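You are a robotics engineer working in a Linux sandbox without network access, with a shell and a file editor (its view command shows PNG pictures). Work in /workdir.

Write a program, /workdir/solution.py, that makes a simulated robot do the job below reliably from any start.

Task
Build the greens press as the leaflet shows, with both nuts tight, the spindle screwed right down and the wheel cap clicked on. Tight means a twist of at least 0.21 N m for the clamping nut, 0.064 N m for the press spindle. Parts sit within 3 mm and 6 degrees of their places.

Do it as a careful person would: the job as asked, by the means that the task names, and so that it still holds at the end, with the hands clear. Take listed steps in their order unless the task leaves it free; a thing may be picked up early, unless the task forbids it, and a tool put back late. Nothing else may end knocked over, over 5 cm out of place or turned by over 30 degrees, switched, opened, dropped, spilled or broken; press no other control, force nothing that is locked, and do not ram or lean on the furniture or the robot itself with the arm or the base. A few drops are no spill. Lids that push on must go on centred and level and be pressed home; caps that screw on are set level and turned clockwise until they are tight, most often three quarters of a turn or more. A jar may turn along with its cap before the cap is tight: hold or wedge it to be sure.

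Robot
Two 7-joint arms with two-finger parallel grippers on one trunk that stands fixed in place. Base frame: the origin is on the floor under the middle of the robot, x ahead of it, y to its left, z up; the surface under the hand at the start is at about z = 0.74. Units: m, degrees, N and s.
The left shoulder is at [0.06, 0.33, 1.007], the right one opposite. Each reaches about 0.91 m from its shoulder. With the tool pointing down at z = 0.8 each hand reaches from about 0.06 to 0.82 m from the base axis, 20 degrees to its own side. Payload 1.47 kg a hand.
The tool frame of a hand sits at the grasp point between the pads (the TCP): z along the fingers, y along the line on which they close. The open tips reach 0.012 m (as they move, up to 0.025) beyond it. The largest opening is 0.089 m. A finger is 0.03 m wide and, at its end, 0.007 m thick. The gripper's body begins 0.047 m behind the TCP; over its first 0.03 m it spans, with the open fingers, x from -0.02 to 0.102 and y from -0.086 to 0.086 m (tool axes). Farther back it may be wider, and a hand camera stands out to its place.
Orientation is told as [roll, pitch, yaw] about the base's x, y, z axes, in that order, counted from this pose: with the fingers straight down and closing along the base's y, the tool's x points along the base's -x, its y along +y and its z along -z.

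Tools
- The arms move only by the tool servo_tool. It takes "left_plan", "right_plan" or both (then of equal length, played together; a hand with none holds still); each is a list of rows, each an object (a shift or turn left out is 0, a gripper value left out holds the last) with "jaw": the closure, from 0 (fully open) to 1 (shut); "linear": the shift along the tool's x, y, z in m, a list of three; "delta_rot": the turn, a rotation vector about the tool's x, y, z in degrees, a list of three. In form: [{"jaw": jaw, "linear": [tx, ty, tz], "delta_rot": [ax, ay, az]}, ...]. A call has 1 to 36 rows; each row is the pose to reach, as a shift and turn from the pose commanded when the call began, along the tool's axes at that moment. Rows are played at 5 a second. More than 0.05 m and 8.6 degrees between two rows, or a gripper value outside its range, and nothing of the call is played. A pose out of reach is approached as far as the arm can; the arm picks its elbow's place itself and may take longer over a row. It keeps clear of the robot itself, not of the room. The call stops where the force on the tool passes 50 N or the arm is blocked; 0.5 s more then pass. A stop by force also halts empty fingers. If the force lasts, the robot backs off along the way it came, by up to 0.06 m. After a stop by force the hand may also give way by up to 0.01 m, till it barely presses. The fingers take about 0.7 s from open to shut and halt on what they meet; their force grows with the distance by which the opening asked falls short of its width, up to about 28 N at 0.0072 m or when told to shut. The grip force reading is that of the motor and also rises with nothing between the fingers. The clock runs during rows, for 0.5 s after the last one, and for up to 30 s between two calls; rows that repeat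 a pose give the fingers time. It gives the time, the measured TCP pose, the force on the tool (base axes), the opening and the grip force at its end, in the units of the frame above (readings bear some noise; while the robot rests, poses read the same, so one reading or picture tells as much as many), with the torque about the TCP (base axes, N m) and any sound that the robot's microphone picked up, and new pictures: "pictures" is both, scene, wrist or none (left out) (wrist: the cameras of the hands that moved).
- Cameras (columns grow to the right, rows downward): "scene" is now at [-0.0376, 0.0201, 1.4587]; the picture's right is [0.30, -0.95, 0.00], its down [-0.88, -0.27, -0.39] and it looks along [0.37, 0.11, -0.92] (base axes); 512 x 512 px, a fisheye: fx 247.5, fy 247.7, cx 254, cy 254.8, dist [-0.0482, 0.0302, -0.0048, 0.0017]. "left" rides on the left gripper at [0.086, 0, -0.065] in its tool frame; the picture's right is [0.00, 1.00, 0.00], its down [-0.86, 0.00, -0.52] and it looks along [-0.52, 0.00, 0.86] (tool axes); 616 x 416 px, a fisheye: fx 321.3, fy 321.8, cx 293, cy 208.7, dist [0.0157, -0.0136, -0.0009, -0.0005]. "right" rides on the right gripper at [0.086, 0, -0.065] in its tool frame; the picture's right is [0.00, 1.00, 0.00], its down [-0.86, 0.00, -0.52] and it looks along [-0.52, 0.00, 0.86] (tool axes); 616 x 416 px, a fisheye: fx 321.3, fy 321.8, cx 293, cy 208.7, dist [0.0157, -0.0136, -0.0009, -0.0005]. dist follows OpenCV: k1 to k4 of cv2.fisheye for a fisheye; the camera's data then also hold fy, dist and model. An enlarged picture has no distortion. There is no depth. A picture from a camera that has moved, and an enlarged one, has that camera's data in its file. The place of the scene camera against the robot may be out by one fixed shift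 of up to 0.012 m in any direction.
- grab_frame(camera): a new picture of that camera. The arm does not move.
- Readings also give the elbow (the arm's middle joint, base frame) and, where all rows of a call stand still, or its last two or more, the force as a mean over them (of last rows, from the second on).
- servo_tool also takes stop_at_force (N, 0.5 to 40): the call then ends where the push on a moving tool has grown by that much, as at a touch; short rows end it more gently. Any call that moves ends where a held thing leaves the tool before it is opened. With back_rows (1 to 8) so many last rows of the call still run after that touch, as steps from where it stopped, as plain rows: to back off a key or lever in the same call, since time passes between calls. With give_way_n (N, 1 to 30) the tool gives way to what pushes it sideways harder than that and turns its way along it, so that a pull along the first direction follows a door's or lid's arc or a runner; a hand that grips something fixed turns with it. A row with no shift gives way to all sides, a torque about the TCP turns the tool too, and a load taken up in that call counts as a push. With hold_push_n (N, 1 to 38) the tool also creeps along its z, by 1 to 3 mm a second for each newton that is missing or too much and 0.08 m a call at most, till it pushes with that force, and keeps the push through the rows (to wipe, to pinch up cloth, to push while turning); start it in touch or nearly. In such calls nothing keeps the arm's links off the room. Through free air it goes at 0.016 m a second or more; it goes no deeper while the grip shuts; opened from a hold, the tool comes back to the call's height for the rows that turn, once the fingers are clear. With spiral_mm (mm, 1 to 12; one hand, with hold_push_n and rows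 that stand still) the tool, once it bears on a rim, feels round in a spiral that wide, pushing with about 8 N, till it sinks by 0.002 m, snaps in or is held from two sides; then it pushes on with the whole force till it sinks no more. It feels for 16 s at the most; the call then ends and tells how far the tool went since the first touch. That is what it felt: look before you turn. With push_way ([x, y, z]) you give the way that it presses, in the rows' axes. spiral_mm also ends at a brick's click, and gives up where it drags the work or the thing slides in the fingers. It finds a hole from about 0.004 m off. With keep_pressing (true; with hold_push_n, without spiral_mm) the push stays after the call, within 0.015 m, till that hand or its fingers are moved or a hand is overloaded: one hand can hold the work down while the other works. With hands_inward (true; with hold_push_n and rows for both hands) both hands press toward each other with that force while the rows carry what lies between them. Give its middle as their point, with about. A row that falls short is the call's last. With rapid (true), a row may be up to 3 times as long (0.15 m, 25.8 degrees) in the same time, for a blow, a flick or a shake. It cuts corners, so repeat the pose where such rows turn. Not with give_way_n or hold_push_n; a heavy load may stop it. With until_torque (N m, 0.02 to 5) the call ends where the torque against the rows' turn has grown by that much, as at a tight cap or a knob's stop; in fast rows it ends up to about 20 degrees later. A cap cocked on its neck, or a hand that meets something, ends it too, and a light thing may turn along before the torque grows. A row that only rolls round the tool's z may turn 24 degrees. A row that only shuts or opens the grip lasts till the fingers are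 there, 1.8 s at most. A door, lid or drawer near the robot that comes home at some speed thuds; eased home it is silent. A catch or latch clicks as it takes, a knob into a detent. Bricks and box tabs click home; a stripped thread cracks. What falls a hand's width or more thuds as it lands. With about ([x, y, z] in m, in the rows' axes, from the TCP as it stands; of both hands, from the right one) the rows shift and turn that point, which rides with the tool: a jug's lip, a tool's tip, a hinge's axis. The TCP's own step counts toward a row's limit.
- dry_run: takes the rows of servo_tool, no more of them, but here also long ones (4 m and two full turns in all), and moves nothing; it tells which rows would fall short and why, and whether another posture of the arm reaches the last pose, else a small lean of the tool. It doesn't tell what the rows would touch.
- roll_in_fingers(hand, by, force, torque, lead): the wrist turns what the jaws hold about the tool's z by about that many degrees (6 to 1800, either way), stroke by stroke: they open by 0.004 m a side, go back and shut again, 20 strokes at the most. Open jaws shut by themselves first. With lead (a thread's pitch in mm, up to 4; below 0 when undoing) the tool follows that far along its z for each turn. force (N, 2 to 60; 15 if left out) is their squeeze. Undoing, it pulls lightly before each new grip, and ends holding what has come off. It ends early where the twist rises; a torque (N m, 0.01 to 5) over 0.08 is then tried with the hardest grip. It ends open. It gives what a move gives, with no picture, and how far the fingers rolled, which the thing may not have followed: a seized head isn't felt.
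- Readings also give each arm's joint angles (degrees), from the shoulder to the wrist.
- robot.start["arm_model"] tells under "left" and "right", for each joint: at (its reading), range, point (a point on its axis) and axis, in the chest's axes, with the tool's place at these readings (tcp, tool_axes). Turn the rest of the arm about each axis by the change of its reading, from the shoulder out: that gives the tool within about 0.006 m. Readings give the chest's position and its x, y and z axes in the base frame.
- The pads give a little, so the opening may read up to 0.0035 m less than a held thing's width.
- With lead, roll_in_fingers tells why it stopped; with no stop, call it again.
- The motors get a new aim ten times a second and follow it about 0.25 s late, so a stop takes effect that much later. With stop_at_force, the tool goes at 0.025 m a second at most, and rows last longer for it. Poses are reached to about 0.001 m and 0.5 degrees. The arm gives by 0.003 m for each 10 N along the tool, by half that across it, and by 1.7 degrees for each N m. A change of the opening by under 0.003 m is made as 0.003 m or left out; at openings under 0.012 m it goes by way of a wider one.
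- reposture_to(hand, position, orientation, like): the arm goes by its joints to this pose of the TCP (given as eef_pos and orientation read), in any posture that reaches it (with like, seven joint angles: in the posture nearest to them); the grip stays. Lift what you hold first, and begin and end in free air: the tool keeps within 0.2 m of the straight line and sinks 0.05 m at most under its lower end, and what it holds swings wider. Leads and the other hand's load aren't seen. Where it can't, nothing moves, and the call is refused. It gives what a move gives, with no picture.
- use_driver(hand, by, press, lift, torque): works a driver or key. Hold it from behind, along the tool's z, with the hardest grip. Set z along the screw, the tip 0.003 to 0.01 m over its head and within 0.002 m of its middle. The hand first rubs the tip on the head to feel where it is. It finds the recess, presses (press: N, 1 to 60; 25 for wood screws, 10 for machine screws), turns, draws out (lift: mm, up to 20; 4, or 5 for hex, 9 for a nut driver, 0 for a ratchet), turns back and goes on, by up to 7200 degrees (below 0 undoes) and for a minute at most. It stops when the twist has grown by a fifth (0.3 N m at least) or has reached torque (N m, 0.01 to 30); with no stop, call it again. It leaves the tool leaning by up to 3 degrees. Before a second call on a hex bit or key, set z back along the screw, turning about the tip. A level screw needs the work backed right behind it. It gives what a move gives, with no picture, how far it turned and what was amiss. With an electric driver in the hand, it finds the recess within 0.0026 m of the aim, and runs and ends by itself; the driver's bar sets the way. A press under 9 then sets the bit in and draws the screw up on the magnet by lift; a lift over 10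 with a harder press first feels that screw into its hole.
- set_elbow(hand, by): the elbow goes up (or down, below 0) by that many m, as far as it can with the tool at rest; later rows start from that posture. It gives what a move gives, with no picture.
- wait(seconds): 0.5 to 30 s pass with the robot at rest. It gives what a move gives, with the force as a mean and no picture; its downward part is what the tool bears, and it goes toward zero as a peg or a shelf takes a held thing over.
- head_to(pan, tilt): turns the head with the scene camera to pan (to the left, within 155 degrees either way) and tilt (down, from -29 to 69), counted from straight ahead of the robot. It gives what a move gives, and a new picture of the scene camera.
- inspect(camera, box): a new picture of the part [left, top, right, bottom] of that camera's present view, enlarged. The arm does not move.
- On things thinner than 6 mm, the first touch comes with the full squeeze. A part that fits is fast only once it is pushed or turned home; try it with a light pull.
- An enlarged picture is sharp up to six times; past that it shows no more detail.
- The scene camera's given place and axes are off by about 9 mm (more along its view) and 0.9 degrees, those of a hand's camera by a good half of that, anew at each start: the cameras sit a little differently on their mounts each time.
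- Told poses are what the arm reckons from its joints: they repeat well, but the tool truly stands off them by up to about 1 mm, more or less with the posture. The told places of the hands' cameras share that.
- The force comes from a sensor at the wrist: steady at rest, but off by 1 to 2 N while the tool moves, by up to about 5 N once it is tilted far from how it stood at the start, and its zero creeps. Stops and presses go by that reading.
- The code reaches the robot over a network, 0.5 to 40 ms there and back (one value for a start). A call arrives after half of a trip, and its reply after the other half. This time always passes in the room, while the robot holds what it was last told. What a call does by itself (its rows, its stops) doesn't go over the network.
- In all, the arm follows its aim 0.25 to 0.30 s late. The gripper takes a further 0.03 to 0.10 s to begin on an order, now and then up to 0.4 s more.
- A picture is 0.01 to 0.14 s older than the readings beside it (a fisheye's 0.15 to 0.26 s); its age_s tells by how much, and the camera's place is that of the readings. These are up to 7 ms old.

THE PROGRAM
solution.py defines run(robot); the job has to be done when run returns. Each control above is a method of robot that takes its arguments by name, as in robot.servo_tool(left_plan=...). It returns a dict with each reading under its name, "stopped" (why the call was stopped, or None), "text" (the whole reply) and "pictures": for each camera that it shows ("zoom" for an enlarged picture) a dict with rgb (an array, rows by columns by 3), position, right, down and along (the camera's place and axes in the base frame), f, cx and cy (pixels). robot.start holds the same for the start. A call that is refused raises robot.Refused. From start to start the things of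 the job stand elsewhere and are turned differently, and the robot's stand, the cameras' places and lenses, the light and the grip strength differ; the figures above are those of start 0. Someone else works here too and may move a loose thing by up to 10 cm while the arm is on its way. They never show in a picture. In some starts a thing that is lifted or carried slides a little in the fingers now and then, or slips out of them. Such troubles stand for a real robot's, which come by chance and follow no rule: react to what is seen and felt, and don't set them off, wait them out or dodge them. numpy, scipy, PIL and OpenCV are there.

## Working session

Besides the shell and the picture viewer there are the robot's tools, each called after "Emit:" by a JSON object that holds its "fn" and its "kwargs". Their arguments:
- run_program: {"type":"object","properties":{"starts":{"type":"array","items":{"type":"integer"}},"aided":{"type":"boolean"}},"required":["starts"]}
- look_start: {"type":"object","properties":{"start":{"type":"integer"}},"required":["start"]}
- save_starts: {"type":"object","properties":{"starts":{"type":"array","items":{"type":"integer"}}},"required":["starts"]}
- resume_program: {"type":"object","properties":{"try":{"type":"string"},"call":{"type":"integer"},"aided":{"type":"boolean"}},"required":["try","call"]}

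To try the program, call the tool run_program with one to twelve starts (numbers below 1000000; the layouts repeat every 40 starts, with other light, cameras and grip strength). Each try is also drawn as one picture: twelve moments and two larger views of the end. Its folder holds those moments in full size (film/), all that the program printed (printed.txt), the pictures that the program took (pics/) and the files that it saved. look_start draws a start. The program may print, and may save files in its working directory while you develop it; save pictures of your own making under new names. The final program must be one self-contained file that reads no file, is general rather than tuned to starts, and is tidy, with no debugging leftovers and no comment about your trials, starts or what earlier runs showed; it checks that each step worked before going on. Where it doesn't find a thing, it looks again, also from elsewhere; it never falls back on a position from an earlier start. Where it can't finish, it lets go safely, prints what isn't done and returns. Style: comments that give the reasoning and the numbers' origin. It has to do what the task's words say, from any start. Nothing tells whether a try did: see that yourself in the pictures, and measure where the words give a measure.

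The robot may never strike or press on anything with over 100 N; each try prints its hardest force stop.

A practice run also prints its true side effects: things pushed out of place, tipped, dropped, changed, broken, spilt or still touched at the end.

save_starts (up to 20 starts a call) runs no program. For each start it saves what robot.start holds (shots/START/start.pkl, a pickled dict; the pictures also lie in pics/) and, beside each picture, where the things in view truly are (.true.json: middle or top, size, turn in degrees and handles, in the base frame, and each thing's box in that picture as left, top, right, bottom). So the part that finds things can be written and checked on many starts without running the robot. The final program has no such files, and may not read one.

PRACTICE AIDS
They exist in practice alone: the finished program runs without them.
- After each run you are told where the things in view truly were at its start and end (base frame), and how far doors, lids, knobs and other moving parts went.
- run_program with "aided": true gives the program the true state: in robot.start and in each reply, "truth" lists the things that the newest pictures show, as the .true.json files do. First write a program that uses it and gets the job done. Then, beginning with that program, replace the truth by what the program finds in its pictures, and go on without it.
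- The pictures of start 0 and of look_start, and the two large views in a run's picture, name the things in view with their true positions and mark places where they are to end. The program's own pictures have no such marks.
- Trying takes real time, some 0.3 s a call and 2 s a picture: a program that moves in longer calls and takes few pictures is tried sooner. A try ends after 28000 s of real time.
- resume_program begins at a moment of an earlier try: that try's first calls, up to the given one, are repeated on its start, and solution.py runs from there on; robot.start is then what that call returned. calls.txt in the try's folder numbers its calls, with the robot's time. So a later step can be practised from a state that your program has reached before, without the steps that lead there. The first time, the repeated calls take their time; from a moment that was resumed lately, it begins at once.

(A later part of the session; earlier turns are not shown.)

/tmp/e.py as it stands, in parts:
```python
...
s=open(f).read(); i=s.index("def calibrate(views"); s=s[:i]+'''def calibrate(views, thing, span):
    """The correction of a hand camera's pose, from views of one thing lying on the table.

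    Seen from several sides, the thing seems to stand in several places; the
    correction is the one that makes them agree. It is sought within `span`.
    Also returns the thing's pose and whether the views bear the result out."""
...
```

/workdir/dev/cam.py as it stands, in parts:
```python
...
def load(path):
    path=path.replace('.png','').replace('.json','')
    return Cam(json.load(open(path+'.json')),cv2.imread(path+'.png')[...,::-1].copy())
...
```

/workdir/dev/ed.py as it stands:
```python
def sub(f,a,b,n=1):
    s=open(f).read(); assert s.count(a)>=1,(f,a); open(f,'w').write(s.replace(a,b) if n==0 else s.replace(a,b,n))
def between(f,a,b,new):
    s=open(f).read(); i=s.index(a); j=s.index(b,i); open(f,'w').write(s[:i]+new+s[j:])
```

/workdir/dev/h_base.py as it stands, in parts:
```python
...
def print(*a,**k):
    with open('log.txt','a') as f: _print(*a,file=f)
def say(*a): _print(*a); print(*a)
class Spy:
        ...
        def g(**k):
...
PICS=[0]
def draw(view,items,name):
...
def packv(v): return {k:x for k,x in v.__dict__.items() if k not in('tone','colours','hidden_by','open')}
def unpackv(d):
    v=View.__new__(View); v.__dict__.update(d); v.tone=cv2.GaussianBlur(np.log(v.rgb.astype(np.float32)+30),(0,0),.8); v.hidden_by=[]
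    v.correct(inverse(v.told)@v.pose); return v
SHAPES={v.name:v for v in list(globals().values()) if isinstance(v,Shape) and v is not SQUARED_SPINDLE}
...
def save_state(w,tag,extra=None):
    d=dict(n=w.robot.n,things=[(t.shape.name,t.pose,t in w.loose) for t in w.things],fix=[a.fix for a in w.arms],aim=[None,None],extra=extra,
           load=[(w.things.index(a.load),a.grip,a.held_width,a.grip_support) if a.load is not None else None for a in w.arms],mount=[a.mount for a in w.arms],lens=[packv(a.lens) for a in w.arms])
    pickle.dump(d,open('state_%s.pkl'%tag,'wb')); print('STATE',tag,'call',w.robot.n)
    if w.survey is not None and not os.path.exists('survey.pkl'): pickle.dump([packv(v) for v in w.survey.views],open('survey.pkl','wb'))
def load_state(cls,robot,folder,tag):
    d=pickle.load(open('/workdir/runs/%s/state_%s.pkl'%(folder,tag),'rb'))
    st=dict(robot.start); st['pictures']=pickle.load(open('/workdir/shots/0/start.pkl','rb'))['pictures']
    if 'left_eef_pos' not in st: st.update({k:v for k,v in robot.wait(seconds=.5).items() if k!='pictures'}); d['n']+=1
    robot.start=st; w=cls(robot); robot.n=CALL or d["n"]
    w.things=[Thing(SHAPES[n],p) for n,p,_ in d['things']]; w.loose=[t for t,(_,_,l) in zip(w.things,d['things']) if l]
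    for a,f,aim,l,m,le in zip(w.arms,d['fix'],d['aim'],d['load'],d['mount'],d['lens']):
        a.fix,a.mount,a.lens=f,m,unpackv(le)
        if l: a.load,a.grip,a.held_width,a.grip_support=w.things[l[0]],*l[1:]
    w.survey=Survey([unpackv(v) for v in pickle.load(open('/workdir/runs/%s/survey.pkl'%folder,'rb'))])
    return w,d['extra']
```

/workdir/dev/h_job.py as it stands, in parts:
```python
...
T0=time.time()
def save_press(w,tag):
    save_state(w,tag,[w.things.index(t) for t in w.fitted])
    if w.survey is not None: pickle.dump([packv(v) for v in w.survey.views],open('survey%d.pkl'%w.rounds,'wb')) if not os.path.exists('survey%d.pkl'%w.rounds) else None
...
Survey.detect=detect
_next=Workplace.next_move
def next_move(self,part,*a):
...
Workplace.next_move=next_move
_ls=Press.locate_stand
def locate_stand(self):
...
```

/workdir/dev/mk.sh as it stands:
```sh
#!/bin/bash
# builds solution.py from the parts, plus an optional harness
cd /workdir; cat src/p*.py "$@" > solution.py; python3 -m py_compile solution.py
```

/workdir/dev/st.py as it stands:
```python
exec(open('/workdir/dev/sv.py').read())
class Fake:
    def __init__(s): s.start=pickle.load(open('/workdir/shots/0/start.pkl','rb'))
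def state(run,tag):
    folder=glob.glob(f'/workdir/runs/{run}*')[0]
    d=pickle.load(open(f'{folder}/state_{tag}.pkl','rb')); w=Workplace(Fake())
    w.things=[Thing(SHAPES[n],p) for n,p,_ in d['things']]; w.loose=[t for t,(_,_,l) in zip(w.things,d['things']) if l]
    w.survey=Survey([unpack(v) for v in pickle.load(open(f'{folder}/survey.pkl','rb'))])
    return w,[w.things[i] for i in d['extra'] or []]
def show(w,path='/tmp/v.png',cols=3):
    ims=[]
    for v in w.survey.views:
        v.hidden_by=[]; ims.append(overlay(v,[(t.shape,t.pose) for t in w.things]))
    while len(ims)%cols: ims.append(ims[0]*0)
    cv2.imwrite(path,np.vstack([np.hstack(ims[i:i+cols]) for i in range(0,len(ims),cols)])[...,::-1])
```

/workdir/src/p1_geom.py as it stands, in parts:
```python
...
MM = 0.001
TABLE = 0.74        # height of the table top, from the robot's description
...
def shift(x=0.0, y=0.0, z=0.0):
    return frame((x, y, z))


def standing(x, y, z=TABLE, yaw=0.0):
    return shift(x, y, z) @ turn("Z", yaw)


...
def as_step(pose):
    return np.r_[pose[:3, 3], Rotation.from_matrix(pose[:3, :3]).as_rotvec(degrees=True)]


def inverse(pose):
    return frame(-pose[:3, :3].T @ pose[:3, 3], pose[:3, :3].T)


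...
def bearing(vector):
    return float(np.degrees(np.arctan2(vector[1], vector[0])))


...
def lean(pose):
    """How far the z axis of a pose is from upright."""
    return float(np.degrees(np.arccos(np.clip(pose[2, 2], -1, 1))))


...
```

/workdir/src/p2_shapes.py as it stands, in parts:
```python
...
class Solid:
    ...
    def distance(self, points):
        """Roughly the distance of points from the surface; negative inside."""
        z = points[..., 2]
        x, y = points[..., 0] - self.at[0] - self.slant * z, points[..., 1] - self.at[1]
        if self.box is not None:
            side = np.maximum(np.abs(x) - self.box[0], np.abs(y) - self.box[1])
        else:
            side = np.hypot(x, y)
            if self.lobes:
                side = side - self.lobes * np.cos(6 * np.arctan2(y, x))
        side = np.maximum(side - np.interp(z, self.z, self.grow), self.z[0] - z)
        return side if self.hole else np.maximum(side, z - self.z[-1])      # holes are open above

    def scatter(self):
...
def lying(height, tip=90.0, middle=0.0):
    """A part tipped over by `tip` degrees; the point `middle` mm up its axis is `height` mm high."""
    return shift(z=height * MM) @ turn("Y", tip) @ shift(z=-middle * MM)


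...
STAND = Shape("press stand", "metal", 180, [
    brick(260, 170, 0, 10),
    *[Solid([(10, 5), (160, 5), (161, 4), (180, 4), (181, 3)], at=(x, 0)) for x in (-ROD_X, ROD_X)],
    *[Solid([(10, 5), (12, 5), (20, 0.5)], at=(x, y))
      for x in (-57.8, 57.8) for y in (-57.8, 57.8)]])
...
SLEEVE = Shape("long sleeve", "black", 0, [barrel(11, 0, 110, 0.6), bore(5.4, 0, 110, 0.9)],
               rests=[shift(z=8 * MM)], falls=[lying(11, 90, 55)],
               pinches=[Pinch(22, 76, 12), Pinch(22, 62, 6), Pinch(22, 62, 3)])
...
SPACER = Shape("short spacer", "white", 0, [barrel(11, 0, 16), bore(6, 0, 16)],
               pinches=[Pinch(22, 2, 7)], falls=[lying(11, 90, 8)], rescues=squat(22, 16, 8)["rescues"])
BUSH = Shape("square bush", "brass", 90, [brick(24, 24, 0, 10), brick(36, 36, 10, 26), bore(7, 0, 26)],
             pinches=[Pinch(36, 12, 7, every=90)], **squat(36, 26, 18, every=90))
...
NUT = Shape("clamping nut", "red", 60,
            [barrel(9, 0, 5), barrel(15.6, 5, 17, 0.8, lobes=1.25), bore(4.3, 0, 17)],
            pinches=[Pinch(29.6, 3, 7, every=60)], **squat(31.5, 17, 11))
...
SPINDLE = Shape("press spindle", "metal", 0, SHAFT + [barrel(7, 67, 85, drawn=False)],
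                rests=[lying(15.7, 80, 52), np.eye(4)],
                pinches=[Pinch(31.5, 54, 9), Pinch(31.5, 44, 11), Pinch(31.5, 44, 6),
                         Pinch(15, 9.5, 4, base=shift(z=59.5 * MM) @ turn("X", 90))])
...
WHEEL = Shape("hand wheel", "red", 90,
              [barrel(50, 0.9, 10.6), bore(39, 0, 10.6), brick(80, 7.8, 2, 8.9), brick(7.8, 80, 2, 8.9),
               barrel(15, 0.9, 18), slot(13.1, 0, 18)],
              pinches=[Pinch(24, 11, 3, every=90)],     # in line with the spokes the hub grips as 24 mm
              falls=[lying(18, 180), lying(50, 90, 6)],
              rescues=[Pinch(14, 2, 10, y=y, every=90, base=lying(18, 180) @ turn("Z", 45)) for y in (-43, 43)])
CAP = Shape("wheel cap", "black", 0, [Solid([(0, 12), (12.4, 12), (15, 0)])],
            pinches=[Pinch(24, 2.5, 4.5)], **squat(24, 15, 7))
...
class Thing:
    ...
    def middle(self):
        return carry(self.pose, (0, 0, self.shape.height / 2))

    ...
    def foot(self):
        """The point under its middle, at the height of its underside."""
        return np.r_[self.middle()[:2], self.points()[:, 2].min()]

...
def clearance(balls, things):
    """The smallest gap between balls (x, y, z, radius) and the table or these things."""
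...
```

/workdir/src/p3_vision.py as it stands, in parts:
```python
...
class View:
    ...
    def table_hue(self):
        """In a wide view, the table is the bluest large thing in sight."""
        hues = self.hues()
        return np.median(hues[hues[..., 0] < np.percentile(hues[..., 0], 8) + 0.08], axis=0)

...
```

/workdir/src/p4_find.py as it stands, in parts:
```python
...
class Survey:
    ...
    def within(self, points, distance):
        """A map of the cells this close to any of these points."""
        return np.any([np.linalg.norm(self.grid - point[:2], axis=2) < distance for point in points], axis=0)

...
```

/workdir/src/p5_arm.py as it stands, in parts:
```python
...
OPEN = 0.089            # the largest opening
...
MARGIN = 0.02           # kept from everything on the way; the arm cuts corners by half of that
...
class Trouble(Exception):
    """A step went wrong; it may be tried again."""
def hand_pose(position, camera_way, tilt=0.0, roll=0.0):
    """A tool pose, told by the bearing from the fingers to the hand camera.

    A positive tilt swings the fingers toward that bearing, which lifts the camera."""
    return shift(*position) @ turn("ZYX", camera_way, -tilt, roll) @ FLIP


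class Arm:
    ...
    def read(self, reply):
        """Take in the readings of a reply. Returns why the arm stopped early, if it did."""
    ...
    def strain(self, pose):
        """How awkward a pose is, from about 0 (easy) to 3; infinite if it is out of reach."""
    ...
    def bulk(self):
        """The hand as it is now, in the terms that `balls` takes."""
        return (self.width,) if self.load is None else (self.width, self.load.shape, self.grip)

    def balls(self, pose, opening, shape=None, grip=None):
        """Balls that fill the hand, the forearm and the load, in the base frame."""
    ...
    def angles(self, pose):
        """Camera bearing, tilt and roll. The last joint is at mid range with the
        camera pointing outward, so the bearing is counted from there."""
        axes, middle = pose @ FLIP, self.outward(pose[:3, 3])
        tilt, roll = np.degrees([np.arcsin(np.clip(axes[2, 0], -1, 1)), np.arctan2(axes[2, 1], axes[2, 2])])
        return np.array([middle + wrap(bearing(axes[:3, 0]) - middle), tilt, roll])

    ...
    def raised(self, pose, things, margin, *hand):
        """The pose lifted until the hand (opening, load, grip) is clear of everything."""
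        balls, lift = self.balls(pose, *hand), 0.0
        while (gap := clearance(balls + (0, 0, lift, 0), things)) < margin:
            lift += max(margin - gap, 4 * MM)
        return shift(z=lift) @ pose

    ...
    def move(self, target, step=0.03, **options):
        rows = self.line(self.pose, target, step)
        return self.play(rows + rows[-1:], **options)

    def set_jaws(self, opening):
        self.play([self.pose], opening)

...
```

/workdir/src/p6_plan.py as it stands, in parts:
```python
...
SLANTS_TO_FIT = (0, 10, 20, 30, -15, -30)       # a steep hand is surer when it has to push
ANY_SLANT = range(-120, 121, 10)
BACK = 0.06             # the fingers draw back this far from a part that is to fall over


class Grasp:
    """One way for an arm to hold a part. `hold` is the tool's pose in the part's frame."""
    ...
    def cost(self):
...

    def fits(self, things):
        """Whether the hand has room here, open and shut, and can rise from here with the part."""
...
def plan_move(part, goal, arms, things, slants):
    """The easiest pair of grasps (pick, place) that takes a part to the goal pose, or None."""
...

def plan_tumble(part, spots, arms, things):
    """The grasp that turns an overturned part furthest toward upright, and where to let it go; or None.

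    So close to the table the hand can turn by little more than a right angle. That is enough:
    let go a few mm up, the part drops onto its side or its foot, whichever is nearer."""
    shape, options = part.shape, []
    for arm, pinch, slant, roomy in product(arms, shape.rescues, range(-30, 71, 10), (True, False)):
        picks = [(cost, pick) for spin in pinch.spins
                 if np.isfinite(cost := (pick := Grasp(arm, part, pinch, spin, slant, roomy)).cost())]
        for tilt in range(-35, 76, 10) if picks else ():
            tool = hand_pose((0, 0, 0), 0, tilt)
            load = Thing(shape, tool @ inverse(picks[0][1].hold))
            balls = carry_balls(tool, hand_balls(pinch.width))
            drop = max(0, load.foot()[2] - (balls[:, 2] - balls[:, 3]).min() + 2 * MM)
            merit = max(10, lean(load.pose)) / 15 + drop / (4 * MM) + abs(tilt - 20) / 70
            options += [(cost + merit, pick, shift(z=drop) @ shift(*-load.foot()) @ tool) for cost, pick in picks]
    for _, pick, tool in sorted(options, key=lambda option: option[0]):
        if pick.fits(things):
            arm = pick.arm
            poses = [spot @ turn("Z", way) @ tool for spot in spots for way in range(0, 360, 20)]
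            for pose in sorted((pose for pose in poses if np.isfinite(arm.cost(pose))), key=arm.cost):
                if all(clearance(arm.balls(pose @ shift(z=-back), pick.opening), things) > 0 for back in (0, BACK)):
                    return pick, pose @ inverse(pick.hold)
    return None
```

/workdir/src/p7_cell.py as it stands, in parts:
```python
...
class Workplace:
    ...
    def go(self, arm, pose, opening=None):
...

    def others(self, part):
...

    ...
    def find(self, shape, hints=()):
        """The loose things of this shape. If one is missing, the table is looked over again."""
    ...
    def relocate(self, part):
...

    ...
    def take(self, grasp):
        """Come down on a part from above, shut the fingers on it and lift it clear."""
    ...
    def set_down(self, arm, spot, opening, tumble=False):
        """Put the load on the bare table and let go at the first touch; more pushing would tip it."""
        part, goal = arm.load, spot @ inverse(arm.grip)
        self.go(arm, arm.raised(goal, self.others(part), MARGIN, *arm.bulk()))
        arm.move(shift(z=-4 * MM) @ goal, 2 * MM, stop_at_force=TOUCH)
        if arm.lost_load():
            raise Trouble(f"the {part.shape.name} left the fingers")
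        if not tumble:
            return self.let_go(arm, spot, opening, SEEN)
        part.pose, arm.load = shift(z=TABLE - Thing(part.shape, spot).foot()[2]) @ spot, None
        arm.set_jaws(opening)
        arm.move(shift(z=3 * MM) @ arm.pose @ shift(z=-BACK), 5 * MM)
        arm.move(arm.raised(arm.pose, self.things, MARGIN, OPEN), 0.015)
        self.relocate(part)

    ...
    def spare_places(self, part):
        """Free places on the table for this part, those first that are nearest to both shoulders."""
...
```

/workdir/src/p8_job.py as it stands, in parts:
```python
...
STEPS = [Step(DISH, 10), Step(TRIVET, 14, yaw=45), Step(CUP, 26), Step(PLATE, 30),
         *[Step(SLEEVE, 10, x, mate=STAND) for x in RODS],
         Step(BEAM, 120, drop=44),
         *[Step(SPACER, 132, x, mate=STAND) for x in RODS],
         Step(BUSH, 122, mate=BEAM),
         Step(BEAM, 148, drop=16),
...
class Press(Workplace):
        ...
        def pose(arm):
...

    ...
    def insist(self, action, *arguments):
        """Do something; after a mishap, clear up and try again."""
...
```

View /workdir/start0/pics/000_scene.png

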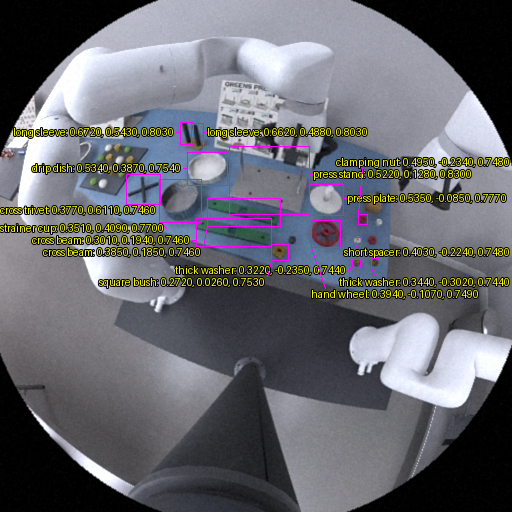

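```bash
cd /workdir; cat dev/tools.py | head -40; cat > /tmp/e3.py <<'E'
exec(open('/workdir/dev/ed.py').read())
f='/workdir/dev/h_job.py'
between(f,"_next=Workplace.next_move","_ls=Press.locate_stand",'''def pp(p): return '(%.3f %.3f z%.0f lean%.0f b%.0f)'%(p[0,3],p[1,3],(p[2,3]-TABLE)*1e3,lean(p),bearing(p[:3,2] if 5<lean(p)<175 else p[:3,0]))
def pm(t): m=t.middle(); return '(%.3f %.3f z%.0f lean%.0f b%.0f)'%(m[0],m[1],(m[2]-TABLE)*1e3,lean(t.pose),bearing(t.pose[:3,2] if 5<lean(t.pose)<175 else t.pose[:3,0]))
def tru(w,shape,near):
    t=w.robot.truth or []; t=t.get('things',[]) if isinstance(t,dict) else t
    t=[x for x in t if x['name']==shape.name]
    if not t: return ''
    x=min(t,key=lambda x:np.linalg.norm(np.array(x['centre'])-near))
    return 'TRUE (%.3f %.3f z%.0f tilt%s yaw%s)'%(x['centre'][0],x['centre'][1],(x['centre'][2]-TABLE)*1e3,x['tilt'],x['yaw'])
_sight=Workplace.sight
def sight(self,g):
    print(' pick',g.thing.shape.name,g.arm.side,pm(g.thing),g.arm.angles(g.pose).round(),'w%.0f'%(g.pinch.width*1e3),'roomy' if g.roomy else 'tight','t%.0f'%(time.time()-T0),'call',self.robot.n)
    r=_sight(self,g)
    if not r: print('   not as expected',pm(g.thing))
    return r
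Workplace.sight=sight
_sd=Workplace.set_down
def set_down(self,arm,spot,opening,tumble=False):
    print(' set down',pp(spot),arm.angles(spot@inverse(arm.grip)).round(),'TUMBLE' if tumble else ''); return _sd(self,arm,spot,opening,tumble)
Workplace.set_down=set_down
_bc=Workplace.bring_closer
def bring_closer(self,part,seat,arm):
    if lean(part.pose)>1 and part.shape is not SPINDLE: save_press(self,'c%d'%self.robot.n)
    return _bc(self,part,seat,arm)
Workplace.bring_closer=bring_closer
EXAMS=[]; _identify=identify; WP=[None]
def identify(views,shape,foot,hue):
    t=time.time(); r=_identify(views,shape,foot,hue)
    for v in views: draw(v,[(shape,r)] if r is not None else [],'ident '+shape.name)
    tr=tru(WP[0],shape,foot)
    pickle.dump((shape.name,foot,hue,r,tr,[packv(v) for v in views],[(t.shape.name,t.pose) for t in views[0].hidden_by]),open('exam%03d.pkl'%PICS[0],'wb'))
    print('  o%d IDENT %s at %s ->'%(PICS[0],shape.name,foot.round(3)),pm(Thing(shape,r)) if r is not None else None,tr,'%.0fs'%(time.time()-t)); return r
_ex=Workplace.examine
def examine(self,part):
    WP[0]=self; r=_ex(self,part)
    if not r: print('   examine: no')
    return r
Workplace.examine=examine
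_wd=Workplace.detect
def wdetect(self,shape,*stray):
    t=time.time(); r=_wd(self,shape,*stray)
    if stray:
        save_press(self,'h%d'%self.rounds)
        print('  HUNT',shape.name,'%.0fs'%(time.time()-t),'round',self.rounds,' '.join('%.2f%s'%(s,pm(x)) for s,x in r[:5]))
    return r
Workplace.detect=wdetect
DROP=0.0; DROP_ONLY=None; DROPS=[0]; MAXDROPS=99
RNG=np.random.default_rng()
_play=Arm.play
def play(self,poses,opening=None,**k):
    if (self.load is not None and sys._getframe(1).f_code.co_name=='travel' and len(poses)>2 and DROPS[0]<MAXDROPS and RNG.random()<DROP
            and (DROP_ONLY is None or self.load.shape.name in DROP_ONLY) and sys._getframe(4).f_code.co_name not in ('put_aside',) and self.load.shape.name not in DROPPED[-2:]):
        n=int(RNG.integers(1,min(13,len(poses)))); name=self.load.shape.name; DROPPED.append(name); DROPS[0]+=1
        rows=[as_step(inverse(self.pose)@p) for p in poses[:n+2]]
        rows=[{'linear':s[:3].tolist(),'delta_rot':s[3:].tolist()} for s in rows]; rows[n-1]['jaw']=float(np.clip(1-(self.width+.012)/OPEN,0,1))
        self.read(self.robot.servo_tool(**{self.side+'_plan':rows}))
        print('DROP',name,'row',n,pm(Thing(self.load.shape,self.pose@self.grip)))
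        self.robot.wait(seconds=1); _play(self,[self.pose],0); return 'test drop'
    return _play(self,poses,opening,**k)
DROPPED=[]
Arm.play=play
''')
sub('/workdir/dev/h_base.py',"fix=[a.fix for a in w.arms],aim=[None,None]","fix=[a.fix for a in w.arms],aim=[a.table_hue for a in w.arms],strays=[s.name for s in w.strays],rounds=w.rounds")
sub('/workdir/dev/h_base.py',"a.fix,a.mount,a.lens=f,m,unpackv(le)","a.fix,a.mount,a.lens,a.table_hue=f,m,unpackv(le),aim")
sub('/workdir/dev/h_base.py',"    return w,d['extra']","    w.strays={SHAPES[n] for n in d.get('strays',())}; w.rounds=d.get('rounds',0)\n    for a in w.arms:\n        if a.table_hue is None: a.table_hue=np.median([v.table_hue() for v in w.survey.views],axis=0)\n    return w,d['extra']")
E
python3 /tmp/e3.py; dev/mk.sh dev/h_base.py dev/h_job.py && echo ok; grep -n "left the tool" -B3 runs/038_start2*/log.txt | cut -c1-220 | head -80
```

```text
import sys,glob,pickle,json,os
sys.path.insert(0,'/workdir/dev')
import numpy as np, cv2
from cam import tile
np.set_printoptions(precision=4,suppress=True,linewidth=200)
for f in sorted(glob.glob('/workdir/src/p*.py')): exec(compile(open(f).read(),f,'exec'))
def loadpic(path):
    path=path.replace('.png','').replace('.json','')
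    d=json.load(open(path+'.json')); d['rgb']=cv2.imread(path+'.png')[...,::-1].copy(); return d
def overlay(view,items,up=1,crop=False):
    im=cv2.resize(view.rgb,None,fx=up,fy=up,interpolation=cv2.INTER_CUBIC) if up!=1 else view.rgb.copy()
    al=[]
    for shape,pose in items:
        p,w=view.edges(shape,pose)
        if not len(p): continue
        px,n=view.outline(inverse(view.pose)@pose,p,w); off,cl=view.nearest_edges(px,n,3)
        al.append(px)
        for q,o,c in zip((px+.5)*up-.5,off,cl):
            cv2.circle(im,(int(q[0]*16),int(q[1]*16)),16,(0,255,0) if c>.2 and abs(o)<1.5 else (255,0,255),-1,cv2.LINE_AA,4)
    if crop and al:
        al=np.vstack(al)*up; a=np.maximum(al.min(0)-20,0).astype(int); b=(al.max(0)+20).astype(int); im=im[a[1]:b[1],a[0]:b[0]]
    return im
ok
runs/038_start200/log.txt-52- move cross trivet left [0.376 0.611 0.74 ] [38.  0. -0.] [-44.   0.  -0.] roomy last 0.0s call 183
runs/038_start200/log.txt-53-  o16 sight trivet [1.2 0.9 0.0|0.0 0.0 -0.3] 0.76
runs/038_start200/log.txt-54-  o17 take trivet [-0.3 -0.1 0.0|-0.0 0.0 -0.4] 0.69
runs/038_start200/log.txt:55:   #194 servo l {} z79.9 F [0.5, 0.1, 0.5] w 0.0 stopped in row 5 (left hand): the held thing left the tool; the commanded pose is now the measured one 
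runs/038_start200/log.txt:56:TROUBLE the left hand didn't arrive: stopped in row 5 (left hand): the held thing left the tool; the commanded pose is now the measured one
runs/038_start200/log.txt:57:Mishap: the left hand didn't arrive: stopped in row 5 (left hand): the held thing left the tool; the commanded pose is now the measured one.
--
runs/038_start200/log.txt-87- move strainer cup left [0.353 0.411 0.74 ] [30.  0. -0.] [-59.   0.  -0.] roomy last 0.2s call 243
runs/038_start200/log.txt-88-  o24 sight cup [-1.4 -1.2 0.0|0.0 0.0 -0.0] 0.76
runs/038_start200/log.txt-89-  o25 take cup [-0.3 0.7 0.0|-0.0 0.0 0.0] 0.85
runs/038_start200/log.txt:90:   #253 servo l {} z124.3 F [0.7, 0.0, 0.5] w 0.0 stopped in row 8 (left hand): the held thing left the tool; the commanded pose is now the measured one 
runs/038_start200/log.txt:91:TROUBLE the left hand didn't arrive: stopped in row 8 (left hand): the held thing left the tool; the commanded pose is now the measured one
runs/038_start200/log.txt:92:Mishap: the left hand didn't arrive: stopped in row 8 (left hand): the held thing left the tool; the commanded pose is now the measured one.
--
runs/038_start202/log.txt-67- move long sleeve left [0.748 0.543 0.748] [30. 30. -0.] [29. 30. -0.] roomy last 0.2s call 166
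runs/038_start202/log.txt-68-  o22 sight sleeve [-0.9 0.2 0.0|0.0 0.0 0.0] 0.97
runs/038_start202/log.txt-69-  o23 take sleeve [-0.1 0.1 0.0|0.0 0.0 0.0] 0.85
runs/038_start202/log.txt:70:   #176 servo l {} z213.2 F [0.5, 0.9, 0.3] w 0.0 stopped in row 9 (left hand): the held thing left the tool; the commanded pose is now the measured one 
runs/038_start202/log.txt:71:TROUBLE the left hand didn't arrive: stopped in row 9 (left hand): the held thing left the tool; the commanded pose is now the measured one
runs/038_start202/log.txt:72:Mishap: the left hand didn't arrive: stopped in row 9 (left hand): the held thing left the tool; the commanded pose is now the measured one.
--
runs/038_start202/log.txt-269- move hand wheel left [ 0.424 -0.048  0.74 ] [-87.   0.  -0.] [-39.   0.  -0.] roomy last 0.0s call 612
runs/038_start202/log.txt-270-  o106 sight wheel [-0.8 0.1 0.0|0.0 0.0 -0.1] 0.97
runs/038_start202/log.txt-271-  o107 take wheel [0.3 0.1 0.0|0.0 -0.0 -0.2] 0.99
runs/038_start202/log.txt:272:   #622 servo l {} z262.0 F [0.4, 0.1, 0.2] w 0.0 stopped in row 13 (left hand): the held thing left the tool; the commanded pose is now the measured one 
runs/038_start202/log.txt:273:TROUBLE the left hand didn't arrive: stopped in row 13 (left hand): the held thing left the tool; the commanded pose is now the measured one
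runs/038_start202/log.txt:274:Mishap: the left hand didn't arrive: stopped in row 13 (left hand): the held thing left the tool; the commanded pose is now the measured one.
--
runs/038_start204/log.txt-75- move long sleeve left [0.667 0.651 0.748] [45. 30. -0.] [-60.  30.  -0.] roomy last 0.4s call 185
runs/038_start204/log.txt-76-  o27 sight sleeve [-0.5 -0.8 0.0|0.0 0.0 -0.0] 0.96
runs/038_start204/log.txt-77-  o28 take sleeve [-0.3 0.2 0.0|0.0 0.0 0.0] 0.82
runs/038_start204/log.txt:78:   #195 servo l {} z225.1 F [-0.2, 0.2, -0.3] w 0.0 stopped in row 13 (left hand): the held thing left the tool; the commanded pose is now the measured one 
runs/038_start204/log.txt:79:TROUBLE the left hand didn't arrive: stopped in row 13 (left hand): the held thing left the tool; the commanded pose is now the measured one
runs/038_start204/log.txt:80:Mishap: the left hand didn't arrive: stopped in row 13 (left hand): the held thing left the tool; the commanded pose is now the measured one.
--
runs/038_start205/log.txt-222- move press spindle left [0.441 0.11  0.74 ] [-30.  -0.  -0.] [-16.   0.  -0.] roomy last 0.1s call 535
runs/038_start205/log.txt-223-  o101 sight spindle [-1.3 0.7 0.0|-0.0 0.0 -0.0] 0.89
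runs/038_start205/log.txt-224-  o102 take spindle [-0.3 0.6 0.0|-0.0 0.0 -0.0] 0.92
runs/038_start205/log.txt:225:   #544 servo l {} z97.2 F [0.4, 0.8, 1.3] w 0.012 stopped in row 3 (left hand): the held thing left the tool; the commanded pose is now the measured one 
runs/038_start205/log.txt:226:TROUBLE the press spindle didn't come along: stopped in row 3 (left hand): the held thing left the tool; the commanded pose is now the measured one
runs/038_start205/log.txt:227:Mishap: the press spindle didn't come along: stopped in row 3 (left hand): the held thing left the tool; the commanded pose is now the measured one.
--
runs/038_start208/log.txt-212- move press spindle left [ 0.446 -0.103  0.74 ] [-45.   0.  -0.] [-14.   0.  -0.] roomy last 0.1s call 483
runs/038_start208/log.txt-213-  o89 sight spindle [3.5 1.4 0.0|0.0 -0.0 -0.0] 0.84
runs/038_start208/log.txt-214-  o90 take spindle [0.1 1.0 0.0|-0.0 -0.0 0.0] 0.74
runs/038_start208/log.txt:215:   #493 servo l {} z97.5 F [0.0, -0.3, 0.1] w 0.0164 stopped in row 3 (left hand): the held thing left the tool; the commanded pose is now the measured one 
runs/038_start208/log.txt:216:TROUBLE the press spindle didn't come along: stopped in row 3 (left hand): the held thing left the tool; the commanded pose is now the measured one
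runs/038_start208/log.txt:217:Mishap: the press spindle didn't come along: stopped in row 3 (left hand): the held thing left the tool; the commanded pose is now the measured one.
--
runs/038_start209/log.txt-104-   #254 repos r {'position': [0.3293, -0.5501, 1.0997], 'orientation': [0.1, 0.1, 140.0], 'like': [0, -25, 0, 120, 0, 85, 0]} z360.0 F [0.1, -0.4, 0.2] w 0.0887  
runs/038_start209/log.txt-105-  o42 sight spacer [-1.8 0.9 0.0|0.0 -0.0 0.0] 0.91
runs/038_start209/log.txt-106-  o43 take spacer [-0.8 0.7 0.0|-0.0 0.0 -0.0] 0.89
runs/038_start209/log.txt:107:   #264 servo l {} z155.9 F [0.3, 0.1, -0.9] w 0.0 heard: thud | stopped in row 4 (left hand): the held thing left the tool; the commanded pose is now the measured one 
runs/038_start209/log.txt:108:TROUBLE the left hand didn't arrive: stopped in row 4 (left hand): the held thing left the tool; the commanded pose is now the measured one
runs/038_start209/log.txt:109:Mishap: the left hand didn't arrive: stopped in row 4 (left hand): the held thing left the tool; the commanded pose is now the measured one.
```

```bash
cd /workdir; cat > /tmp/t1.py <<'E'
exec(open('/workdir/dev/st.py').read())
import time
w,_=state('038_start205','5')
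stand=[t for t in w.things if t.shape is STAND][0]
rng=np.random.default_rng(1)
for shape,si in ((NUT,13),(CAP,17),(BUSH,9),(SPACER,7),(WHEEL,16),(SLEEVE,4)):
    part=[t for t in w.things if t.shape is shape][0]; keep=part.pose
    seat=stand.pose@(STEPS[si].seat if si<16 else STEPS[15].seat@STEPS[si].seat)
    if shape is SLEEVE:
        w.things=[t for t in w.things if t is part or t.shape is not SLEEVE]
    for fall in shape.falls:
        for k in range(3):
            room=np.minimum(w.survey.room(w.others(part)),w.survey.inland)
            ok=(room>shape.radius+(.06 if shape is SLEEVE else .005))&w.survey.within([stand.middle()],.33)
            c=w.survey.grid[ok][rng.integers(ok.sum())]
            part.pose=standing(*c,TABLE,rng.uniform(0,360))@fall
            t=time.time(); others=w.others(part); arm=w.arms[1]
            spots=[s for s in w.spare_places(part) if plan_move(Thing(shape,s),seat,[arm],others,SLANTS_TO_FIT)]
            tumble=bool(shape.rescues)
            plan=(plan_tumble if tumble else plan_transfer)(part,spots,w.arms,others)
            if plan:
                pick,end=plan; a=pick.arm
                print(shape.name,round(lean(fall)),c.round(2),len(spots),a.side,'pick',a.angles(pick.pose).round(),'w%.0f'%(pick.pinch.width*1e3),'bite %.1f'%(pick.pinch.bite*1e3),'end',a.angles(end@pick.hold).round(),'lean %.0f'%lean(end),'foot %.1f'%((Thing(shape,end).foot()[2]-TABLE)*1e3),'%.0fs'%(time.time()-t))
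            else: print(shape.name,round(lean(fall)),c.round(2),len(spots),'NONE','%.0fs'%(time.time()-t))
    part.pose=keep
E
python3 /tmp/t1.py
```

```text
clamping nut 180 [0.61 0.03] 5 right pick [72. 60. -0.] w32 bite 5.0 end [ 40. -35.  -0.] lean 85 foot 1.1 2s
clamping nut 180 [0.62 0.43] 5 left pick [-8. 60. -0.] w32 bite 5.0 end [-60. -35.  -0.] lean 85 foot 2.0 1s
clamping nut 180 [0.74 0.03] 5 right pick [67. 50. -0.] w32 bite 5.0 end [ 40. -25.  -0.] lean 105 foot 0.7 2s
clamping nut 90 [0.79 0.48] 5 left pick [-52.  57.  28.] w32 bite 6.0 end [-60. -25.  -0.] lean 5 foot 0.5 1s
clamping nut 90 [0.52 0.5 ] 5 left pick [147. -30.  -0.] w32 bite 6.0 end [-0. 25. -0.] lean 35 foot 1.2 2s
clamping nut 90 [0.74 0.36] 5 left pick [18. 10. -0.] w32 bite 6.0 end [-40. -35.  -0.] lean 45 foot 0.0 2s
wheel cap 180 [0.42 0.05] 5 right pick [46. 60. -0.] w24 bite 5.0 end [ 40. -25.  -0.] lean 95 foot -0.9 2s
wheel cap 180 [0.37 0.33] 5 right pick [44. 60. -0.] w24 bite 5.0 end [ 20. -35.  -0.] lean 85 foot 2.5 2s
wheel cap 180 [ 0.74 -0.07] 5 left pick [-31.  60.  -0.] w24 bite 5.0 end [-60. -25.  -0.] lean 95 foot -0.0 2s
wheel cap 90 [0.54 0.44] 5 left pick [109. -30.  -0.] w24 bite 10.5 end [-20.  15.  -0.] lean 45 foot 0.8 2s
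wheel cap 90 [0.43 0.06] 5 left pick [ 48. -30.  -0.] w24 bite 6.0 end [-20.  15.  -0.] lean 45 foot 0.0 3s
wheel cap 90 [0.6  0.09] 5 left pick [-35.  60.  -0.] w24 bite 6.0 end [-20. -15.  -0.] lean 15 foot -0.0 2s
square bush 180 [0.76 0.46] 5 left pick [ 4. 60. -0.] w36 bite 5.0 end [-40. -35.  -0.] lean 85 foot 0.0 1s
square bush 180 [0.5  0.52] 5 left pick [ 0. 60. -0.] w36 bite 5.0 end [-40. -35.  -0.] lean 85 foot 0.0 1s
square bush 180 [0.42 0.5 ] 5 left pick [ -5. -20.  -0.] w36 bite 5.0 end [-40.  55.  -0.] lean 105 foot 1.8 1s
square bush 90 [0.54 0.53] 5 left pick [ -7. -20.  -0.] w36 bite 6.0 end [-40.  55.  -0.] lean 15 foot 0.4 1s
square bush 90 [0.7  0.43] 5 left pick [-99.   0.  -0.] w36 bite 6.0 end [-40.  65.  -0.] lean 25 foot 0.0 1s
square bush 90 [0.79 0.53] 5 left pick [15. 60. -0.] w36 bite 6.0 end [-40. -25.  -0.] lean 5 foot -0.0 1s
short spacer 90 [0.78 0.46] 5 left pick [ 60.  10. -15.] w22 bite 6.0 end [-40.  55.  -0.] lean 45 foot 1.0 2s
short spacer 90 [0.51 0.39] 5 left pick [-11.  10.  -0.] w22 bite 6.0 end [-40.  55.  -0.] lean 45 foot 0.6 2s
short spacer 90 [0.58 0.57] 5 left pick [ 42. -20.  -0.] w22 bite 6.0 end [ 0. 25. -0.] lean 45 foot 0.5 2s
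hand wheel 180 [0.58 0.56] 5 NONE 1s
hand wheel 180 [0.56 0.54] 5 NONE 1s
hand wheel 180 [ 0.66 -0.04] 5 NONE 1s
hand wheel 90 [0.55 0.48] 5 NONE 0s
hand wheel 90 [0.42 0.42] 5 NONE 1s
hand wheel 90 [ 0.54 -0.05] 5 NONE 1s
long sleeve 90 [0.44 0.43] 3 left pick [-53. -20.  -0.] w22 bite 6.0 end [-30.  70.  -0.] lean 0 foot 0.0 4s
long sleeve 90 [0.49 0.5 ] 3 left pick [ 94. -20.  -0.] w22 bite 6.0 end [-30.  70.  -0.] lean 0 foot 0.0 4s
long sleeve 90 [0.61 0.49] 3 left pick [-58. -20.  -0.] w22 bite 6.0 end [-30.  70.  -0.] lean 0 foot 0.0 3s
```

```bash
cd /workdir; cat > /tmp/e4.py <<'E'
exec(open('/workdir/dev/ed.py').read())
f='/workdir/src/p2_shapes.py'
sub(f,'''        side = np.maximum(side - np.interp(z, self.z, self.grow), self.z[0] - z)
        return side if self.hole else np.maximum(side, z - self.z[-1])      # holes are open above
''','''        side = side - np.interp(z, self.z, self.grow)
        # A hole is open at each end that lies in an outer face.
        if not (self.hole and self.z[0] < MM):
            side = np.maximum(side, self.z[0] - z)
        return side if self.hole else np.maximum(side, z - self.z[-1])
''')
f='/workdir/src/p6_plan.py'
sub(f,"BACK = 0.06             # the fingers draw back this far from a part that is to fall over\n","")
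sub(f,'''def plan_tumble(''','''def way_back(shape):
    """The shift by which the fingers draw back from a part that is to fall over."""
    return shift(z=-0.04 - 1.4 * shape.radius)


def plan_tumble(''')
sub(f,'''                if all(clearance(arm.balls(pose @ shift(z=-back), pick.opening), things) > 0 for back in (0, BACK)):
''','''                if all(clearance(arm.balls(stop, pick.opening), things) > 0 and np.isfinite(arm.cost(stop))
                       for stop in (pose, pose @ way_back(shape))):
''')
sub('/workdir/src/p7_cell.py',"arm.pose @ shift(z=-BACK)","arm.pose @ way_back(part.shape)")
E
python3 /tmp/e4.py; sed -i 's/((NUT,13),(CAP,17),(BUSH,9),(SPACER,7),(WHEEL,16),(SLEEVE,4))/((WHEEL,16),)/' /tmp/t1.py; python3 /tmp/t1.py
```

```text
hand wheel 180 [0.57 0.55] 5 left pick [-63. -30.  -0.] w14 bite 10.0 end [-0. 75. -0.] lean 75 foot 0.7 1s
hand wheel 180 [0.58 0.44] 5 left pick [ 97. -30.  -0.] w14 bite 10.0 end [-60.  75.   0.] lean 75 foot 0.0 1s
hand wheel 180 [0.67 0.05] 5 left pick [-113.  -30.   -0.] w14 bite 10.0 end [-20.  75.  -0.] lean 75 foot -0.0 1s
hand wheel 90 [0.73 0.51] 5 NONE 0s
hand wheel 90 [0.51 0.47] 5 NONE 0s
hand wheel 90 [0.67 0.55] 5 NONE 0s
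```

```bash
cd /workdir; cat > /tmp/e5.py <<'E'
exec(open('/workdir/dev/ed.py').read())
f='/workdir/src/p2_shapes.py'
sub(f,"falls=[lying(18, 180), lying(50, 90, 6)],","falls=[lying(18, 180)],")
E
python3 /tmp/e5.py; cat > dev/h_flip.py <<'E'

def overturn(w,shape,slant,tilt):
    part=min(w.find(shape),key=lambda t:t.pose[0,3]); others=w.others(part)
    spot=next(w.spare_places(part))
    picks=[g for arm in w.arms for p in shape.pinches[:1] for s in p.spins for g in [Grasp(arm,part,p,s,slant,False)] if np.isfinite(g.cost()) and g.fits(others)]
    if not picks: say('no pick',shape.name); return
    pick=min(picks,key=lambda g:g.cost()); arm=pick.arm
    if not w.sight(pick): raise Trouble('moved')
    w.take(pick)
    pose=min((hand_pose(spot[:3,3]+(0,0,.03),a,tilt) for a in range(0,360,20)),key=lambda p:arm.strain(p) if clearance(arm.balls(p,.05),others)>-.03 else 9)
    pose=arm.raised(pose,others,.003,arm.width+.01,shape,arm.grip)
    w.go(arm,arm.raised(pose,others,MARGIN,*arm.bulk())); arm.move(pose,.005,stop_at_force=5)
    part.pose=arm.pose@arm.grip; part.pose=shift(z=TABLE-part.foot()[2])@part.pose; arm.load=None; arm.set_jaws(pick.opening+.01)
    arm.move(shift(z=.003)@arm.pose@way_back(shape),.005); arm.move(arm.raised(arm.pose,w.things,MARGIN,OPEN),.015)
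    print('OVERTURNED',shape.name,pm(part)); w.relocate(part)
def right(w,shape,si):
    seat=w.find(STAND)[0].pose@(STEPS[si].seat if si<16 else STEPS[15].seat@STEPS[si].seat)
    for i in range(6):
        part=max(w.find(shape),key=lambda t:lean(t.pose))
        if lean(part.pose)<1: say('UPRIGHT',shape.name,i); return
        w.bring_closer(part,seat,w.fitter)
def _run(robot):
    w=Press(robot); w.insist(w.take_stock)
    for shape,si,slant,tilt in ((CAP,17,60,-65),(NUT,13,60,-65),(BUSH,9,60,-65),(SPACER,7,50,-40),(BUSH,9,30,-30)):
        try:
            print('=====',shape.name); w.insist(overturn,w,shape,slant,tilt); w.insist(right,w,shape,si)
        except Trouble: pass
    w.insist(w.hands_off)
E
dev/mk.sh dev/h_base.py dev/h_job.py dev/h_flip.py
```

```text
(no output)
```

Emit:
{"fn": "run_program", "kwargs": {"starts": [205,207], "aided": true}}

```text
start 205: the program ran to its end; ended at 1197 s after 527 calls; force stops 0; side effects: none; picture: runs/039_start205/film.png
truly, at the start (base frame, m): press stand middle [0.627, 0.242, 0.83], turned -91.0 degrees; drip dish middle [0.632, 0.483, 0.754], turned -89.0 degrees; cross trivet middle [0.504, 0.69, 0.746], turned 104.0 degrees; strainer cup middle [0.454, 0.464, 0.77], turned -87.0 degrees; press plate middle [0.635, 0.015, 0.777], turned -90.0 degrees; long sleeve middle [0.707, 0.68, 0.803], turned -85.0 degrees; cross beam middle [0.391, 0.223, 0.746], turned -97.0 degrees; short spacer middle [0.745, -0.133, 0.748], turned 160.0 degrees; thick washer middle [0.373, -0.057, 0.744], turned 18.0 degrees; long sleeve middle [0.712, 0.624, 0.803], turned -85.0 degrees; cross beam middle [0.481, 0.22, 0.746], turned -98.0 degrees; short spacer middle [0.352, 0.066, 0.748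], turned 121.0 degrees; thick washer middle [0.391, -0.184, 0.744], turned 42.0 degrees; square bush middle [0.446, -0.148, 0.753], turned 4.0 degrees; hand wheel middle [0.507, -0.016, 0.749], turned 91.0 degrees; clamping nut middle [0.599, -0.101, 0.748], turned 38.0 degrees
truly, at the end (base frame, m): press stand middle [0.627, 0.242, 0.83], turned -91.0 degrees; drip dish middle [0.632, 0.483, 0.754], turned -89.0 degrees; cross trivet middle [0.504, 0.69, 0.746], turned 104.0 degrees; strainer cup middle [0.454, 0.464, 0.77], turned -87.0 degrees; press plate middle [0.635, 0.015, 0.778], turned -90.0 degrees; long sleeve middle [0.707, 0.68, 0.803], turned -85.0 degrees; cross beam middle [0.391, 0.223, 0.746], turned -97.0 degrees; short spacer middle [0.745, -0.133, 0.748], turned 160.0 degrees; thick washer middle [0.373, -0.057, 0.744], turned 18.0 degrees; long sleeve middle [0.712, 0.624, 0.803], turned -85.0 degrees; cross beam middle [0.481, 0.223, 0.746], turned -98.0 degrees; short spacer middle [0.461, 0.069, 0.748], turned -3.0 degrees; thick washer middle [0.391, -0.184, 0.744], turned 41.0 degrees; square bush middle [0.56, -0.173, 0.753], turned -159.0 degrees; hand wheel middle [0.507, -0.018, 0.749], turned 92.0 degrees; clamping nut middle [0.599, -0.101, 0.748], turned 38.0 degrees
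TROUBLE the fingers met something on their way to the wheel cap
TROUBLE the fingers met something on their way to the wheel cap
TROUBLE the fingers met something on their way to the wheel cap
TROUBLE the fingers met something on their way to the wheel cap
TROUBLE the fingers met something on their way to the wheel cap
TROUBLE the fingers met something on their way to the wheel cap
TROUBLE it went wrong too often
TROUBLE the clamping nut is gone from its place
no pick clamping nut
UPRIGHT clamping nut 2
TROUBLE the square bush is gone from its place
no pick square bush
UPRIGHT square bush 2
UPRIGHT short spacer 2
UPRIGHT square bush 1
calls 527 t1119 jmax [175.  89. 158. 162. 176. 143. 171.]

start 207: the program ran to its end; ended at 876 s after 496 calls; force stops 0; side effects: none; picture: runs/039_start207/film.png
truly, at the start (base frame, m): press stand middle [0.678, 0.089, 0.83], turned -95.0 degrees; drip dish middle [0.692, 0.325, 0.754], turned -93.0 degrees; cross trivet middle [0.58, 0.538, 0.746], turned 66.0 degrees; strainer cup middle [0.511, 0.333, 0.77], turned -92.0 degrees; press plate middle [0.705, -0.136, 0.777], turned -85.0 degrees; long sleeve middle [0.785, 0.517, 0.803], turned -65.0 degrees; cross beam middle [0.447, 0.12, 0.746], turned -86.0 degrees; short spacer middle [0.479, -0.257, 0.748], turned -101.0 degrees; thick washer middle [0.717, -0.249, 0.744], turned 88.0 degrees; long sleeve middle [0.808, 0.466, 0.803], turned -65.0 degrees; cross beam middle [0.53, 0.108, 0.746], turned -92.0 degrees; short spacer middle [0.892, -0.162, 0.748], turned -172.0 degrees; thick washer middle [0.662, -0.284, 0.744], turned 180.0 degrees; square bush middle [0.52, -0.209, 0.753], turned -178.0 degrees; hand wheel middle [0.555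, -0.117, 0.749], turned -85.0 degrees; clamping nut middle [0.616, -0.246, 0.748], turned 89.0 degrees
truly, at the end (base frame, m): 
TROUBLE the left hand finds no way
TROUBLE the left hand finds no way
TROUBLE the left hand finds no way
TROUBLE the left hand finds no way
TROUBLE the left hand finds no way
TROUBLE the left hand finds no way
TROUBLE it went wrong too often
TROUBLE the right hand finds no way
TROUBLE the right hand didn't arrive: None
TROUBLE the wheel cap is gone from its place
TROUBLE the left hand finds no way
no pick clamping nut
UPRIGHT clamping nut 2
TROUBLE the right hand didn't arrive: None
TROUBLE the fingers met something on their way to the square bush
TROUBLE the fingers met something on their way to the square bush
TROUBLE the fingers met something on their way to the square bush
TROUBLE the fingers met something on their way to the square bush
TROUBLE it went wrong too often
UPRIGHT short spacer 0
TROUBLE the fingers met something on their way to the square bush
UPRIGHT square bush 2
calls 495 t754 jmax [175.  71. 175. 160. 176. 100. 176.]
```

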